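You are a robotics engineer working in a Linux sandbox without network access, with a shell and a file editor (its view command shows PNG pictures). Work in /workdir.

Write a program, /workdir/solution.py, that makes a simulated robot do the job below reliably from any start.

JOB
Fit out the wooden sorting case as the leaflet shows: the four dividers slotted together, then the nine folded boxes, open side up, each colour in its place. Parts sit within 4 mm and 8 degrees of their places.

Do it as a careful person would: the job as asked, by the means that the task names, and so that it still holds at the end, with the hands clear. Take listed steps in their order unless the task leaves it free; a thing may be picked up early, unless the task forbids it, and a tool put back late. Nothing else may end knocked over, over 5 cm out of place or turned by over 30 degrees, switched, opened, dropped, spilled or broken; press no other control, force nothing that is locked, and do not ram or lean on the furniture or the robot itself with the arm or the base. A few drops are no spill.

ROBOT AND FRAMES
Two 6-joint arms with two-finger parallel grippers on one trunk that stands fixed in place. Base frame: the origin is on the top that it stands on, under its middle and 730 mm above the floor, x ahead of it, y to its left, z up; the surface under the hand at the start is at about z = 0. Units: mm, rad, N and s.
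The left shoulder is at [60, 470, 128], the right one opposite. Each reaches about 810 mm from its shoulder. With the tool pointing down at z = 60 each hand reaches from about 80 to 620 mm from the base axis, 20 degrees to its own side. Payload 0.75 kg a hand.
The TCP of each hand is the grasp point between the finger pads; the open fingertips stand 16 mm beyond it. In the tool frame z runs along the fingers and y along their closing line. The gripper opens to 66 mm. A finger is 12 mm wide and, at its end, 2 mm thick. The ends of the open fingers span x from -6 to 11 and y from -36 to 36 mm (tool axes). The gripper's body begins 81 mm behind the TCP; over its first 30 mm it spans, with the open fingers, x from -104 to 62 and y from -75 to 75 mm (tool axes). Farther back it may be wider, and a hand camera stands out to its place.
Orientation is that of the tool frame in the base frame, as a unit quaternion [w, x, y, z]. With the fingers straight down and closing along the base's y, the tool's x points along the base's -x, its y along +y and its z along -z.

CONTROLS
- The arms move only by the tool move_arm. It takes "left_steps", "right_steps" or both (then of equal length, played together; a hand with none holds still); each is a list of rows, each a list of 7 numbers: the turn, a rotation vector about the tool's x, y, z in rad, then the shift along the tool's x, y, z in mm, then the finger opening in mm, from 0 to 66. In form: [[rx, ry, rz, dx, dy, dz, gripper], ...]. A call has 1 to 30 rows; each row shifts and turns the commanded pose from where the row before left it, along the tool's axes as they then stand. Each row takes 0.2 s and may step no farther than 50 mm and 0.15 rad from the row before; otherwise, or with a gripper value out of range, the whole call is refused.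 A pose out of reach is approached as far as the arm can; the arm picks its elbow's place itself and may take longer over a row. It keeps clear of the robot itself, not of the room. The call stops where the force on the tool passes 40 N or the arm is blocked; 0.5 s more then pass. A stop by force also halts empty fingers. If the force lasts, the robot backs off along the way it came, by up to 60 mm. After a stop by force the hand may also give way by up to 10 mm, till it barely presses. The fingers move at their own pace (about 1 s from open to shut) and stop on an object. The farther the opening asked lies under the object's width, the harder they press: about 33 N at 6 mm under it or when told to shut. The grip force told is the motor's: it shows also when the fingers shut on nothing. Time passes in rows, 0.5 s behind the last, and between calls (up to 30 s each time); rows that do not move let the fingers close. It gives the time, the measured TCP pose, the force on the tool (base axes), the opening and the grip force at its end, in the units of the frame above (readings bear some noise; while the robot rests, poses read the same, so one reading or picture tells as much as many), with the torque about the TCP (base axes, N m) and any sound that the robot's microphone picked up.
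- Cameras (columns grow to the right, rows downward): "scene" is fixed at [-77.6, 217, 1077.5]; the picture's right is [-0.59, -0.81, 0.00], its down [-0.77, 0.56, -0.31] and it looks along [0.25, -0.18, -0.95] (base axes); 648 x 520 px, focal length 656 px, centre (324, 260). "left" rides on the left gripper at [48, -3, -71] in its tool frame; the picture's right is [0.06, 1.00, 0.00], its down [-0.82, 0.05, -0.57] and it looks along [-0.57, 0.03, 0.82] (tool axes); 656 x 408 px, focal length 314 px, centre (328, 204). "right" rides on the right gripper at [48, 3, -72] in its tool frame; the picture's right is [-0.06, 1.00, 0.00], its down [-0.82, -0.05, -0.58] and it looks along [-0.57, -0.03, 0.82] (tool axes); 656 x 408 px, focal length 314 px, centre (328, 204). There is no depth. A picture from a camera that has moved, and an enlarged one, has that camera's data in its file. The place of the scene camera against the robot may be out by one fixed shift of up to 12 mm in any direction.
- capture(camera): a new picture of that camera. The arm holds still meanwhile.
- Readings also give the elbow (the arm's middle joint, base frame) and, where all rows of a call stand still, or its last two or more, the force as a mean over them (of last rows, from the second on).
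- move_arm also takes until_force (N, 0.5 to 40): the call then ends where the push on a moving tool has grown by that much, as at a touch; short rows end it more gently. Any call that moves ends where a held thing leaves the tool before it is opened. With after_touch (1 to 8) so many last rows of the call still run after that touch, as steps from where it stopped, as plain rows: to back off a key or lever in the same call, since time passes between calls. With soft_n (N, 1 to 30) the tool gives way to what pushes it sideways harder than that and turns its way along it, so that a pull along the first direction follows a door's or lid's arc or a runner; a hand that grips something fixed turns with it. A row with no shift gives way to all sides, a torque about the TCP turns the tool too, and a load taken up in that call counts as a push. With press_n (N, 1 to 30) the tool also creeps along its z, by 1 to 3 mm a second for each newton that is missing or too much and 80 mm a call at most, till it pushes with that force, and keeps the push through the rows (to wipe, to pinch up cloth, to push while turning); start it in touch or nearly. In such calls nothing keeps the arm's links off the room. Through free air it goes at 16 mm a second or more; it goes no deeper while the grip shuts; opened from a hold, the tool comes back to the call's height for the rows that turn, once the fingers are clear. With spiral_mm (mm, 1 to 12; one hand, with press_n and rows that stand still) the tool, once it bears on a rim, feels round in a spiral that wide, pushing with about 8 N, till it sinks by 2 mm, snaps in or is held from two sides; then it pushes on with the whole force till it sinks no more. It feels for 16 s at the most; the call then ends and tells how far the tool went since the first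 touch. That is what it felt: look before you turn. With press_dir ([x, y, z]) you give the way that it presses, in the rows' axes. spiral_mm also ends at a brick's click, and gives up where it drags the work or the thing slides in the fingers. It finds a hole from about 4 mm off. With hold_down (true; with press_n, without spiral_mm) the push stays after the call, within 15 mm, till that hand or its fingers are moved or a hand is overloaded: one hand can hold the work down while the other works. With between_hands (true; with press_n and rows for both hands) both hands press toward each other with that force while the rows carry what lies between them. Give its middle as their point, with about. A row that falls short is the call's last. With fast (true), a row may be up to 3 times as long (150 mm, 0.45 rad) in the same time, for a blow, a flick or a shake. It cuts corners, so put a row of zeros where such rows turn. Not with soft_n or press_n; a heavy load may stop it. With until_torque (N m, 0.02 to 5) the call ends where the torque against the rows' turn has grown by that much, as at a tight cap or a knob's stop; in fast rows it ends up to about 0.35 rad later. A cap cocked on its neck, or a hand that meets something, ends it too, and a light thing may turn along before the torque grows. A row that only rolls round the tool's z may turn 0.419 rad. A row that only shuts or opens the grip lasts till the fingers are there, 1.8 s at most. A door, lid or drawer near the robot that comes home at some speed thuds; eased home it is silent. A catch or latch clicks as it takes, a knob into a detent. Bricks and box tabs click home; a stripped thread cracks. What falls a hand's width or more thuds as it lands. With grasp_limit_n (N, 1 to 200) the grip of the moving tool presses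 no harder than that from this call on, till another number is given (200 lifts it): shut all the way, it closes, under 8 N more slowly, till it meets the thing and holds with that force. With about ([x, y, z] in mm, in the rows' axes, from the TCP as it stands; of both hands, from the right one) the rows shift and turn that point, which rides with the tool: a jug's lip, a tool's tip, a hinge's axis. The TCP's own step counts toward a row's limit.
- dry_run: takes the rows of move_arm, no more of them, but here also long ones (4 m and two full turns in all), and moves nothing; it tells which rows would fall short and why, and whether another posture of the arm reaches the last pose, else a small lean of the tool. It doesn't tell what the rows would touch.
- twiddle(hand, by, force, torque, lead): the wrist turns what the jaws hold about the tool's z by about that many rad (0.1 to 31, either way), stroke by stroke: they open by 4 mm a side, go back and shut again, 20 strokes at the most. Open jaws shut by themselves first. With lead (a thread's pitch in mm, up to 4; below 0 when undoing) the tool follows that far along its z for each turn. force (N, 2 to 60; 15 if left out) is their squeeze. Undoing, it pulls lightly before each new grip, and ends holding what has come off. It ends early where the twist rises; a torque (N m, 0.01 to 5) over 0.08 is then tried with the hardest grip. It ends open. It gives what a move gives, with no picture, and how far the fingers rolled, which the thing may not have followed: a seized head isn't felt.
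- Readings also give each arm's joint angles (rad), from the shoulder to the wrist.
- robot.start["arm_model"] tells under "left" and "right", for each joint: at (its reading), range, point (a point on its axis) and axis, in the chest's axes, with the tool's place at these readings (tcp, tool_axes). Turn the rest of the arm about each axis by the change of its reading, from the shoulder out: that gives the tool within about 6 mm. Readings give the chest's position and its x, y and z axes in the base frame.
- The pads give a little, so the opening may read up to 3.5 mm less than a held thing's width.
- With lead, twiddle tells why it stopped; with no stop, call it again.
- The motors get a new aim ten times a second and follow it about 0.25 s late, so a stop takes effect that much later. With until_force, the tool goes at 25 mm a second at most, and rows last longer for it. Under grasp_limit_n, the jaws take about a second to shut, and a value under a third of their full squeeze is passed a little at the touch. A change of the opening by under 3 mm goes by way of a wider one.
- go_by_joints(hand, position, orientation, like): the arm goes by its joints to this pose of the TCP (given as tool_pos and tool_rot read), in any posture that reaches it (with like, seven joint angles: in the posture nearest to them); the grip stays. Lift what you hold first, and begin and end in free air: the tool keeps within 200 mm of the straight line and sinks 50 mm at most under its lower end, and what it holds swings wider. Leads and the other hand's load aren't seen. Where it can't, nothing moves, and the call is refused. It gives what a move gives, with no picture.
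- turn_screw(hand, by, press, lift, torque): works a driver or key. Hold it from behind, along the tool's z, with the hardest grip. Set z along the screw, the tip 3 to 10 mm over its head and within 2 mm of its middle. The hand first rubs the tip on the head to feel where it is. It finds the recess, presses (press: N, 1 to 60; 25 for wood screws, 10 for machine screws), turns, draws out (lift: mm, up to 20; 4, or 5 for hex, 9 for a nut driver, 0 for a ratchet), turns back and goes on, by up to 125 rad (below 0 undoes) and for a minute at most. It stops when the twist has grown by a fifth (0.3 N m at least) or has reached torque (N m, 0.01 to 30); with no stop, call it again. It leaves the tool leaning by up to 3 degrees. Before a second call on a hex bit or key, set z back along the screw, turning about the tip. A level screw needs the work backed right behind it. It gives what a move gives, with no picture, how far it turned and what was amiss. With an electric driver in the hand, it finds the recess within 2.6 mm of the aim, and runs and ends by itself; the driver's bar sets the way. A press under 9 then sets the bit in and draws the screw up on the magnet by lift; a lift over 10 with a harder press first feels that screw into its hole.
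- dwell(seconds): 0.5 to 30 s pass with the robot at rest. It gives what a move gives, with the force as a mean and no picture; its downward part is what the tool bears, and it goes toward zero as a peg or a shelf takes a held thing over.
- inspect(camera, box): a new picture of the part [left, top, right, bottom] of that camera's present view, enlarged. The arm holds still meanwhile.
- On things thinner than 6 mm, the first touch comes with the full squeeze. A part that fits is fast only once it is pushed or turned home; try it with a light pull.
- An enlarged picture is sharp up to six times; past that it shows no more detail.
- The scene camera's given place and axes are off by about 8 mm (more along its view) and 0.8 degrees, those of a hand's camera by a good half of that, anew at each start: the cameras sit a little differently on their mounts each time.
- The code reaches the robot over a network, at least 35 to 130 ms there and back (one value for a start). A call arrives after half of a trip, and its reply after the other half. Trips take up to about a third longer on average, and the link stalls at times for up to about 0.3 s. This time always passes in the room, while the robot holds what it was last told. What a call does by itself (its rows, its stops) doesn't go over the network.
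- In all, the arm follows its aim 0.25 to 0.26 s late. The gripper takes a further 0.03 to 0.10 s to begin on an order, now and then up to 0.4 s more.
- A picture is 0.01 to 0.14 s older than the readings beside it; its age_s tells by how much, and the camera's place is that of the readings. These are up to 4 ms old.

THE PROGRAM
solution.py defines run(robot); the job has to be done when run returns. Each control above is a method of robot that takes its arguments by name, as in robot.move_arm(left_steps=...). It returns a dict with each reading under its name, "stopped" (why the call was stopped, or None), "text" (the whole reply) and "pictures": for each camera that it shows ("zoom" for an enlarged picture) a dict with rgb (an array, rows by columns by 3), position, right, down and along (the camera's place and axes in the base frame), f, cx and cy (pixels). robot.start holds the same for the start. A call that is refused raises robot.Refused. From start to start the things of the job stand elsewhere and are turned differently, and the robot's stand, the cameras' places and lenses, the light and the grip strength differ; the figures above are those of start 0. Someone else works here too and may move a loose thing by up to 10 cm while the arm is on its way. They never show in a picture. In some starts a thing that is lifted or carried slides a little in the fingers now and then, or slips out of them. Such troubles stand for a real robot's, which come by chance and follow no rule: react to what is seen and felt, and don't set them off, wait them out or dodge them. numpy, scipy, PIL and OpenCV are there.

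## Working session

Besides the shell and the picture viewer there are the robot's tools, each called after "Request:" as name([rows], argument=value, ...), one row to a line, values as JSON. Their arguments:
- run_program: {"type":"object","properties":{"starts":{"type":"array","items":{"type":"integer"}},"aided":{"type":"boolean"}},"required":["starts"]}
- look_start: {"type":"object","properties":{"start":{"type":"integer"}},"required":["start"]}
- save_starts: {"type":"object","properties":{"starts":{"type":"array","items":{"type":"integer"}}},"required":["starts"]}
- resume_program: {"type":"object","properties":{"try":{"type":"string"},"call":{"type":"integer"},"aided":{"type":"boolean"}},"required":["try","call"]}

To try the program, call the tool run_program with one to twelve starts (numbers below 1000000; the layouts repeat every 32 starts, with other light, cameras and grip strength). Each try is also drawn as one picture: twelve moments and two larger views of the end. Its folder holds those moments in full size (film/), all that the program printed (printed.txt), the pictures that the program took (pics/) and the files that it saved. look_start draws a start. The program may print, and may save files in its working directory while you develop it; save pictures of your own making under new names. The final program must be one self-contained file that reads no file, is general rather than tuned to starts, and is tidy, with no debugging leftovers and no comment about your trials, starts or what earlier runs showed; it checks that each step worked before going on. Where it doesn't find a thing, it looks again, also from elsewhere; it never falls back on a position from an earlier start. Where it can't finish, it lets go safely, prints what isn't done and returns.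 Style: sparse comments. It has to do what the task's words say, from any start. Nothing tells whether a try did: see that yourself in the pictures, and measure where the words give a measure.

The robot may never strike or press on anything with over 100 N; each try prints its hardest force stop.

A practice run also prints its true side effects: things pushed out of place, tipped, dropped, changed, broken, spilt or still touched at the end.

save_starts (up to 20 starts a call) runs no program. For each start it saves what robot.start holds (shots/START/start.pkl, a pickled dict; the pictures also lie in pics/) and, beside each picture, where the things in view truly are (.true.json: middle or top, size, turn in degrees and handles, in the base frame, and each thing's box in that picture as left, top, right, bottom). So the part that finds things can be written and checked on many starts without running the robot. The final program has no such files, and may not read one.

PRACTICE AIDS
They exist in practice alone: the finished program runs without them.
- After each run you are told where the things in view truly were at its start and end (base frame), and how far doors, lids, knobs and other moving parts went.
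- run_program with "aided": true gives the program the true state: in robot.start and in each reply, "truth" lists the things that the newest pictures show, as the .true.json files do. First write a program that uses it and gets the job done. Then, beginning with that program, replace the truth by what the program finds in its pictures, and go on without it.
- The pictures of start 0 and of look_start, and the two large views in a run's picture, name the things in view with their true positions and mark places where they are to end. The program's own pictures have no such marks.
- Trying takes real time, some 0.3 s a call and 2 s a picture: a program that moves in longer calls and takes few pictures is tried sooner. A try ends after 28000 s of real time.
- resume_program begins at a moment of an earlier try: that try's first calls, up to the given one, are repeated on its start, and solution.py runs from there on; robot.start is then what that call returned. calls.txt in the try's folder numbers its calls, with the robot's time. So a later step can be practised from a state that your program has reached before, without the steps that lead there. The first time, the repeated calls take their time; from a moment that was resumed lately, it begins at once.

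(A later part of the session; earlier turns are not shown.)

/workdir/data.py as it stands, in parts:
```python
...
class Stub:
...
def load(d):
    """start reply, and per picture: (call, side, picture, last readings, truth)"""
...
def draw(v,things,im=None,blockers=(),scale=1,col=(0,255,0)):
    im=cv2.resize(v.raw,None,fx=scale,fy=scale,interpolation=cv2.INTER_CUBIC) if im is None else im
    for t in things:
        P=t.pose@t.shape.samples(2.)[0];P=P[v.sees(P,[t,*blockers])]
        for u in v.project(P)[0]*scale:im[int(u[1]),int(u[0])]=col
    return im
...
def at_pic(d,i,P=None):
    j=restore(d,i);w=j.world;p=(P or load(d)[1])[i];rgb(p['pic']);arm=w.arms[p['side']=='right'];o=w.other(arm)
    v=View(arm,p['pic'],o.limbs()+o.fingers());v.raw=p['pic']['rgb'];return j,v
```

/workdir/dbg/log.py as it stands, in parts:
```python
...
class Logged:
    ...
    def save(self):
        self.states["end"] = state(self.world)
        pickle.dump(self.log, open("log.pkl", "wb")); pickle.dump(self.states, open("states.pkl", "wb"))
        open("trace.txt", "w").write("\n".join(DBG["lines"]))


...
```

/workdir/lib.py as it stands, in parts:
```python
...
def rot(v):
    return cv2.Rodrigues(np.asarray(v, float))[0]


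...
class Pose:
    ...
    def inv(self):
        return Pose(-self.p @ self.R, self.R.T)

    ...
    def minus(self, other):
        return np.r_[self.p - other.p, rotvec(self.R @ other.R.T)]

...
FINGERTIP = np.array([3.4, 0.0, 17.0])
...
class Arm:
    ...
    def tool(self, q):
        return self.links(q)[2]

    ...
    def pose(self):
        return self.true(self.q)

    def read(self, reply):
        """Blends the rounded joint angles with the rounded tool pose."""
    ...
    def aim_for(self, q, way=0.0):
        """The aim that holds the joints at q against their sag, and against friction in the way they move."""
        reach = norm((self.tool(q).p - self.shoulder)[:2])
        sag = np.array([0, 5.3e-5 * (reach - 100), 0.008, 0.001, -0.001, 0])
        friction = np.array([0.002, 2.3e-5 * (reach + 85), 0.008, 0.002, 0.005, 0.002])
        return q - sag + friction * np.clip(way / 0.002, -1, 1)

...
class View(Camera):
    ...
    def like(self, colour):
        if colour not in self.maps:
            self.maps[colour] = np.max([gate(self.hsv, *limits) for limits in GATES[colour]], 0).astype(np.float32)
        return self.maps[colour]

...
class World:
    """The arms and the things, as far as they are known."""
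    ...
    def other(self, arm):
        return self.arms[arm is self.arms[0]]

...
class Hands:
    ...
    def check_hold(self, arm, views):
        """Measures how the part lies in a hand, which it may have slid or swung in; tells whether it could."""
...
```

View /workdir/o.png

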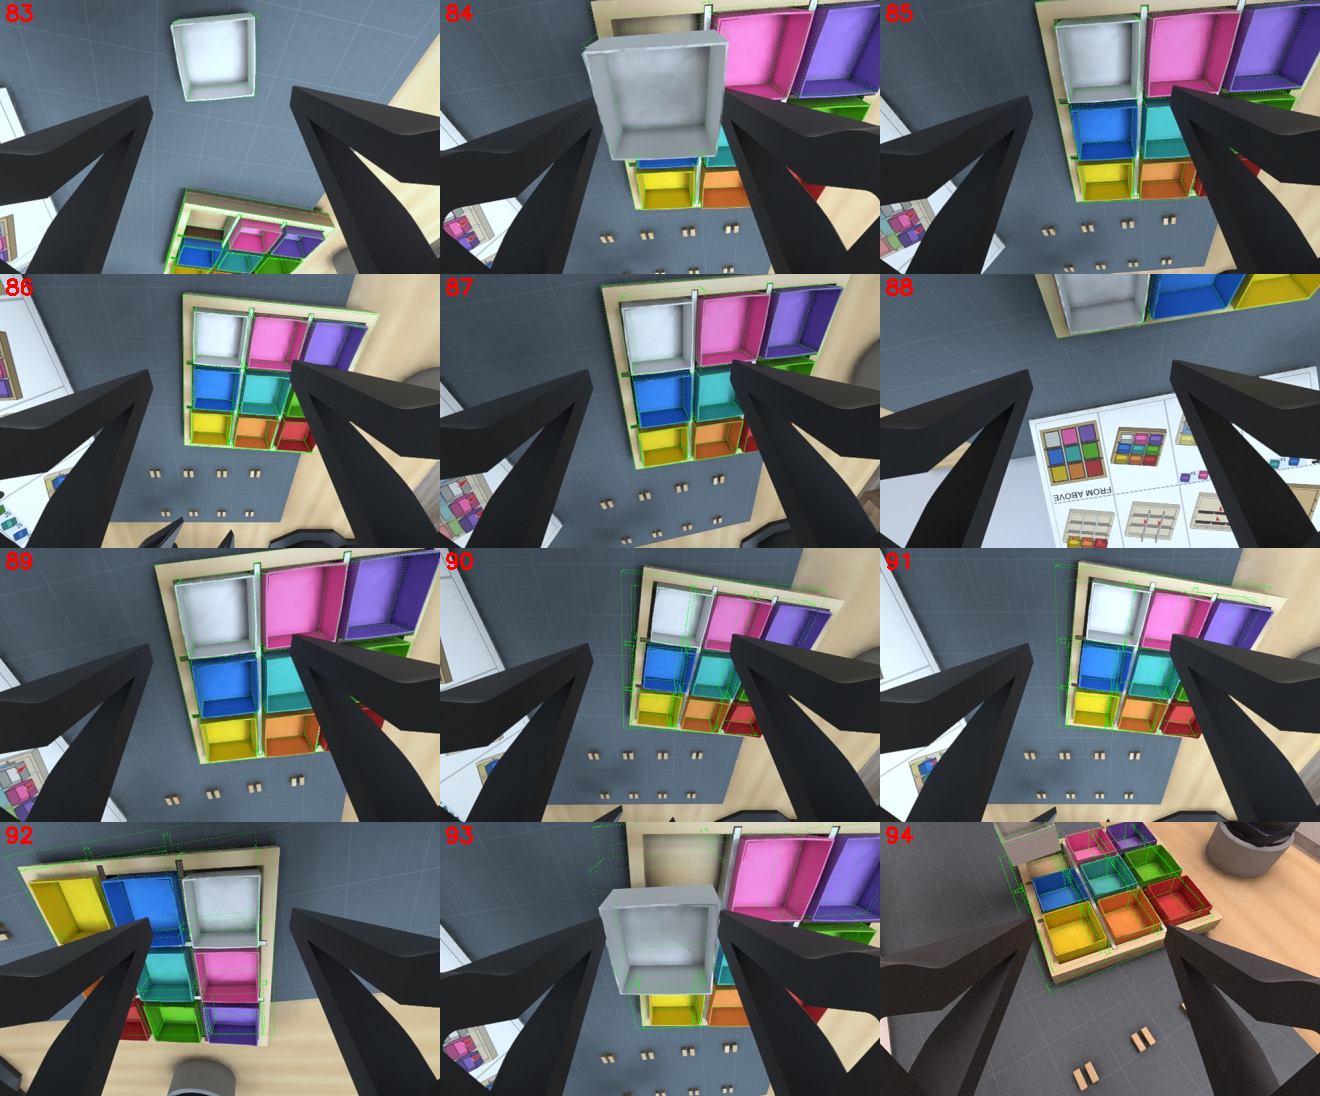

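```bash
cd /workdir && cat > ex/land2.py <<'E'
import sys; sys.path.insert(0,'.')
from data import *
np.set_printoptions(precision=1,suppress=True,linewidth=200)
d=sys.argv[1];a,b=int(sys.argv[2]),int(sys.argv[3]);side=sys.argv[4]
log=pickle.load(open(d+'/log.pkl','rb'));w=World(Stub(log[0][2]));arm=w.arms[side=='right']
Q=[]
for i in range(a,b):
    n,kw,r=log[i]
    if n=='move_arm' and side+'_steps' in kw:
        arm.read(r);Q.append((i,arm.q.copy(),arm.tool(arm.q)@FINGERTIP,len(kw[side+'_steps']),np.array(kw[side+'_steps'])[:,3:6].sum(0)))
q0=np.mean([q[1] for q in Q],0);p0=np.mean([q[2] for q in Q],0)
print(q0)
for i,q,p,n,s in Q:print(i,(q-q0)*1000,p-p0,n,s)
E
python ex/land2.py runs/016_start5 99 149 left
cat > ex/dbg3.py <<'E'
import sys; sys.path.insert(0,'.')
from data import *
import lib
d='runs/016_start5';P=load(d)[1];M=lib.Match
for i in (53,56):
    j,v=at_pic(d,i,P);w=j.world;L=[]
    class R(M):
        def __init__(s,*a,**k):
            super().__init__(*a,**k);L.append(s)
    lib.Match=R
    arm=w.other(v.arm);print(j.hands.check_hold(arm,[v]))
    for m in L:print('%.2f n%d f%.2f'%(m.support,m.count,m.fill),(arm.pose.inv()@m.pose).p)
E
python ex/dbg3.py
```

```text
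[-1.2  0.8  0.9 -0.   1.4  2. ]
99 [ 4.6 -7.3  8.3 -6.1 -4.2  5.9] [0.9 1.  1.5] 6 [-1.8 -5.4  9.2]
100 [-3.1 -3.4 20.1  2.5 -9.7 -4.5] [-2.1  2.2 -4.1] 7 [-1.3 -0.2  0.4]
101 [-1.5  0.8 -7.2 -0.   4.1 -4.5] [-0.4 -1.1  1.7] 7 [ 1.2  0.5 -3.9]
102 [ 3.2 -4.7 -0.5 -3.7 -0.7  0.6] [ 1.2 -0.3  2.7] 7 [-0.7 -1.3  0.5]
103 [ 2.6  0.1  3.6 -2.5 -2.7  4.3] [ 0.7  0.7 -1.2] 7 [-2.  -0.9  2.2]
104 [ 2.1 -0.3  3.8  0.6 -4.9 -0.1] [ 1.3  0.4 -0.9] 7 [-1.2 -0.5 -0.8]
105 [-2.6 -0.4  5.5 -0.7 -1.2 -5. ] [-1.9  0.5 -1.4] 7 [-1.4 -0.5 -0.7]
106 [-1.2 -1.9 -1.4  2.6  0.6  0.9] [ 0.1 -0.4  1.5] 7 [-0.  -0.7 -0.9]
107 [ -1.4   3.8 -12.6   2.5   9.5  -1.2] [ 0.1 -0.9  1.6] 7 [-0.8 -1.   0.4]
108 [ 2.8 -4.9  9.8 -2.7 -5.6  0.4] [ 0.6  1.2 -0.2] 7 [-0.9 -1.3  0.5]
110 [-2.5  5.4 -5.9 -2.   2.5 -1.4] [-1.5 -1.1 -1.3] 7 [-1.1  0.2 -0.3]
111 [-0.4  5.7 -7.4 -2.6  4.8 -1.3] [-0.6 -0.6 -0.9] 7 [-0.3 -1.2 -0.8]
112 [  0.9 -10.3  18.3   2.2  -9.4  -1.1] [0.2 2.  0.3] 7 [-0.7 -1.  -0.7]
113 [  1.1   6.5 -14.4   0.3   9.1   0.3] [ 1.1 -0.8  0.7] 7 [-0.8  0.3 -0.1]
114 [ 0.6  0.6  3.2 -2.2 -4.6 -0.9] [-0.1 -0.1 -1.3] 7 [-1.4 -1.   0. ]
115 [-3.4  2.   2.7  2.8  1.2 -2.6] [-1.6  0.6 -1.9] 7 [-0.9 -0.6 -0.8]
116 [-1.9 -4.7  4.4  1.5  1.1 -1.9] [-1.   0.6  1.3] 7 [-0.1 -0.6 -1.1]
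117 [ 4.3  5.  -4.5 -4.2  1.   3. ] [ 1.5  0.1 -1.5] 7 [-0.4 -0.4  0.3]
118 [-1.4 -0.4 -6.1  0.8  3.9 -4.5] [-0.3 -0.9  2. ] 7 [-1.6 -0.5 -0.9]
119 [ 1.1  3.9 -7.6  1.5  4.4  1. ] [ 1.1 -0.3  0.1] 7 [-0.7 -1.   0.7]
121 [-0.8 -3.8  4.1 -0.4 -2.  -1.7] [-0.6  0.1  0.9] 7 [-1.4 -0.7 -0.2]
122 [  1.1   6.5 -10.5  -2.    5.2   4.4] [ 0.6 -0.9 -0.5] 7 [-0.6 -0.6  0.2]
123 [-2.1 -0.7 -0.5  2.9 -2.1 -1.5] [-0.3 -0.8  0.6] 7 [-1.2 -1.  -0.5]
124 [-1.2 -0.2  4.7  0.1 -3.8 -1. ] [-0.7  0.1 -1.3] 7 [-0.7 -0.9  0. ]
125 [ -1.5   7.1 -12.6   0.4   6.5  -4.6] [-0.3 -1.4 -0.2] 7 [-0.6 -0.6 -0.8]
126 [-0.9 -1.3  4.3  0.3 -5.1  2.3] [-0.4 -0.3 -0.6] 7 [-0.8 -1.2 -0.3]
128 [ 3.4 -6.   9.8 -0.3 -5.2  4.4] [1.4 1.5 0.4] 7 [-0.7 -0.7 -0.5]
129 [ 0.3 -0.7 -2.7  0.8  1.5 -2.7] [ 0.5 -0.3  1.2] 7 [-1.4  0.1 -0. ]
130 [ 3.3  0.8  4.4 -0.3 -5.9  0.4] [ 1.7  0.6 -1.7] 7 [-1.1 -0.7  0.3]
131 [ -4.1   6.9 -12.4   3.   11.9   1.3] [-1.5 -0.6 -0.1] 7 [-2.4  0.2 -1.8]
132 [-3.9 -2.8 -2.7  1.   4.2 -1.4] [-1.8 -0.8  2.3] 7 [-0.2 -1.1 -0.3]
133 [ 2.2 -1.8  4.1 -0.6 -6.   2. ] [ 1.2  0.  -0.2] 7 [ 0.6 -1.5  1.9]
134 [ 2.8 -3.3  9.5 -2.2 -6.2 -0.9] [ 0.7  1.2 -1. ] 7 [-1.4 -0.5 -0.3]
135 [ 0.4  5.  -9.2 -1.9  4.9  3. ] [ 0.1 -0.9 -0.1] 7 [-1.2 -0.  -0.7]
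136 [-0.4 -1.1  6.2  3.2  1.9 -1.7] [-0.3  2.  -1.3] 7 [-1.  -1.  -0.3]
137 [ -1.9   7.2 -19.3   2.1  11.4  -4.8] [ 0.1 -1.9  1.8] 7 [-0.7  0.1 -0.8]
139 [  1.4  -8.9  26.3  -0.3 -17.4   4.5] [-0.2  2.4 -2.9] 7 [-1.2 -2.4  1.3]
140 [  2.4   2.3 -13.   -0.2   6.4   2. ] [ 1.8 -1.1  2.6] 7 [-0.6  1.5 -2.8]
141 [-2.5 -3.5 13.  -0.5 -4.9 -1.5] [-2.1  1.3 -1.9] 7 [-2.7 -1.4  2.1]
142 [-1.4  6.4 -0.5  3.1  1.7 -1.2] [-0.4  0.7 -3.4] 7 [ 0.9  0.2 -1.9]
143 [-0.5 -6.7  3.6 -0.9 -6.9  2.5] [-0.  -1.3  2.7] 7 [-0.6 -0.3 -3.3]
144 [ -1.4   7.6 -14.3   0.6   8.3   0.9] [-0.2 -1.4  0.1] 7 [-1.  -1.4  2.2]
145 [ 3.   0.  -0.7 -0.  -2.6  2.3] [ 1.8 -0.1  0.2] 7 [-0.9 -1.3 -0.2]
146 [-1.5 -6.6  9.8  1.6 -6.1  5.4] [-0.7  0.4  0.7] 7 [-1.7 -0.5 -0.1]
147 [ 0.5 -5.   0.7  2.1  2.1 -1.3] [0.6 0.4 2.6] 7 [-0.5 -0.5  0.1]
148 [ -0.4   7.  -14.3  -2.    8.9   1.8] [-0.2 -1.3  0.4] 7 [-1.4 -0.2  2.1]
False
0.07 n187 f0.00 [-0.53  4.01  9.3 ]
0.41 n166 f0.00 [ 9.3  -6.17 14.04]
0.24 n236 f0.40 [ 3.08  1.54 17.88]
0.42 n166 f0.00 [ 8.46 -5.56 13.33]
0.42 n166 f0.00 [ 9.94 -6.63 14.58]
0.16 n227 f0.36 [ 3.51  0.42 14.33]
0.15 n174 f0.69 [ 0.25  2.37 13.16]
0.13 n225 f0.38 [ 6.47  2.82 11.7 ]
0.14 n169 f0.69 [ 4.15  1.79 13.37]
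0.11 n256 f0.02 [ 2.81 -2.25 19.76]
0.13 n169 f0.66 [ 7.83 -0.7  15.11]
0.08 n203 f0.06 [ 7.98 -2.03  7.98]
0.11 n127 f0.24 [-2.23 -4.86  8.36]
False
0.25 n155 f0.00 [ 3.32  0.74 11.69]
0.33 n144 f0.00 [ 3.24 -1.11 10.46]
0.29 n158 f0.00 [ 1.95 -3.27 16.08]
0.32 n144 f0.00 [3.35 0.39 8.73]
0.33 n145 f0.00 [ 3.39 -0.7   9.99]
0.34 n152 f0.00 [ 3.65 -2.27 11.9 ]
0.32 n149 f0.00 [ 0.63 -3.94 13.9 ]
0.18 n189 f0.00 [ 3.9   0.13 16.18]
0.11 n143 f0.28 [-3.03 -3.24 11.79]
0.08 n274 f0.06 [ 1.82  0.5  17.68]
0.10 n146 f0.23 [-4.71 -3.32 10.33]
0.08 n242 f0.03 [ 3.63  1.28 16.72]
0.08 n144 f0.13 [-2.85 -7.32 12.28]
```

```bash
cd /workdir && cat > ex/land3.py <<'E'
import sys; sys.path.insert(0,'.')
from data import *
np.set_printoptions(precision=2,suppress=True,linewidth=200)
def seq(d,a,b,side):
    log=pickle.load(open('runs/'+d+'/log.pkl','rb'));w=World(Stub(log[0][2]));arm=w.arms[side=='right']
    arm.read(next(log[i][2] for i in range(a-1,0,-1) if 'left_width' in log[i][2]));C=arm.tool(arm.aim_for(arm.q));R=[]
    for i in range(a,b):
        n,kw,r=log[i]
        if n=='move_arm' and side+'_steps' in kw:
            for row in kw[side+'_steps']:C=C@Pose(row[3:6],rot(row[:3]))
            arm.read(r);R.append(np.r_[arm.tool(arm.q)@FINGERTIP-C@FINGERTIP,arm.tool(arm.q).minus(C)[3:]*96])
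    R=np.array(R)[1:];R-=R.mean(0)
    print(d,side,len(R),'q',arm.q,'\n sd',R.std(0),'ac1',(R[1:]*R[:-1]).mean(0)/R.var(0),'ac3',(R[3:]*R[:-3]).mean(0)/R.var(0))
    return R
R=seq('016_start5',99,149,'left');print(R[:,:3].T.round(1))
seq('016_start5',162,205,'left');seq('016_start5',323,354,'left');seq('016_start5',265,290,'right');seq('016_start0',88,125,'left')
E
python ex/land3.py
```

```text
016_start5 left 45 q [-1.2   0.81  0.9  -0.01  1.44  2.04] 
 sd [1.29 1.14 1.24 0.28 0.18 0.18] ac1 [0.58 0.35 0.1  0.17 0.28 0.01] ac3 [ 0.37  0.4  -0.06 -0.2   0.18  0.19]
[[-2.1 -2.2 -0.8 -0.2  0.7 -1.8 -0.7 -0.6 -0.1 -1.8 -1.5 -0.9  0.1 -0.6 -2.  -2.1  0.  -1.1  0.2 -0.9  0.  -0.5 -1.  -0.9 -1.   0.6  0.4  1.9  0.3 -0.6  0.9  1.   0.8  0.6  0.9  0.8  2.9  0.7  0.7
   0.9  0.8  2.8  1.2  2.3  2.1]
 [ 3.   1.2  1.4  1.7  1.5  1.5  0.6 -0.2  1.3 -0.3 -0.4  2.   0.   0.3  0.9  1.2  0.9 -0.1  0.1  0.4 -0.5 -0.8 -0.3 -1.7 -1.2  0.3 -0.8 -0.  -0.8 -1.2 -1.1  0.  -1.5  0.9 -2.1  0.4 -1.   0.3  0.9
  -0.6 -1.8 -1.2 -0.8 -0.6 -2. ]
 [-2.   0.   1.8  0.4  0.1 -0.9  1.4  2.2  1.1 -0.1 -0.3  0.5  1.  -0.7 -1.9  0.4 -1.7  1.1  0.1  0.9 -0.   0.8 -0.7 -0.2 -0.7  0.1  1.1 -1.3 -1.3  1.2  0.7 -0.1  0.3 -0.9  1.6 -1.5  1.4 -0.7 -3.9
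  -0.9 -1.1 -0.9 -0.3  1.9  2.1]]
016_start5 left 39 q [-1.19  0.79  0.92 -0.01  1.43  2.05] 
 sd [0.93 1.29 1.08 0.25 0.17 0.21] ac1 [ 0.01  0.41 -0.05 -0.13  0.22  0.53] ac3 [0.21 0.4  0.15 0.01 0.11 0.2 ]
016_start5 left 28 q [-1.11  0.73  1.03 -0.    1.37 -2.59] 
 sd [0.85 1.15 0.99 0.23 0.17 0.17] ac1 [-0.25  0.66  0.44  0.31 -0.01 -0.03] ac3 [-0.18  0.55  0.44  0.08 -0.14 -0.3 ]
016_start5 right 22 q [ 1.18  0.54  1.39  0.01  1.24 -0.32] 
 sd [0.58 0.83 1.52 0.38 0.15 0.19] ac1 [-0.33 -0.07  0.52  0.2  -0.22 -0.14] ac3 [ 0.29 -0.08  0.22 -0.18  0.06  0.2 ]
016_start0 left 32 q [-0.99  0.46  1.5  -0.03  1.18  0.53] 
 sd [0.78 0.72 0.76 0.15 0.18 0.27] ac1 [ 0.35 -0.08 -0.21  0.12 -0.05 -0.19] ac3 [ 0.51  0.12 -0.23  0.18  0.12 -0.01]
```

```bash
cd /workdir && cat > ex/maps.py <<'E'
import sys; sys.path.insert(0,'.')
from data import *
d='runs/'+sys.argv[1];P=load(d)[1];col=sys.argv[2];ims=[]
for i in map(int,sys.argv[3:]):
    j,v=at_pic(d,i,P);w=j.world
    im=draw(v,[t for t in w.parts if t.pose and t.shape.colour==col and t not in w.seats])
    m=np.dstack([(v.like(col)*255).astype(np.uint8)]*3);m[v.free==0]=m[v.free==0]//2+np.uint8([60,0,0])
    r=np.hstack([im,m]);s=min(1300/r.shape[1],380/r.shape[0]);r=cv2.resize(r,None,fx=s,fy=s,interpolation=cv2.INTER_AREA)
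    c=np.zeros((r.shape[0],1301,3),np.uint8);c[:,:r.shape[1]]=r;ims.append(c)
Image.fromarray(np.vstack(ims)).save('o.png')
E
python ex/maps.py 016_start5 white 53 56
```

```text
(no output)
```

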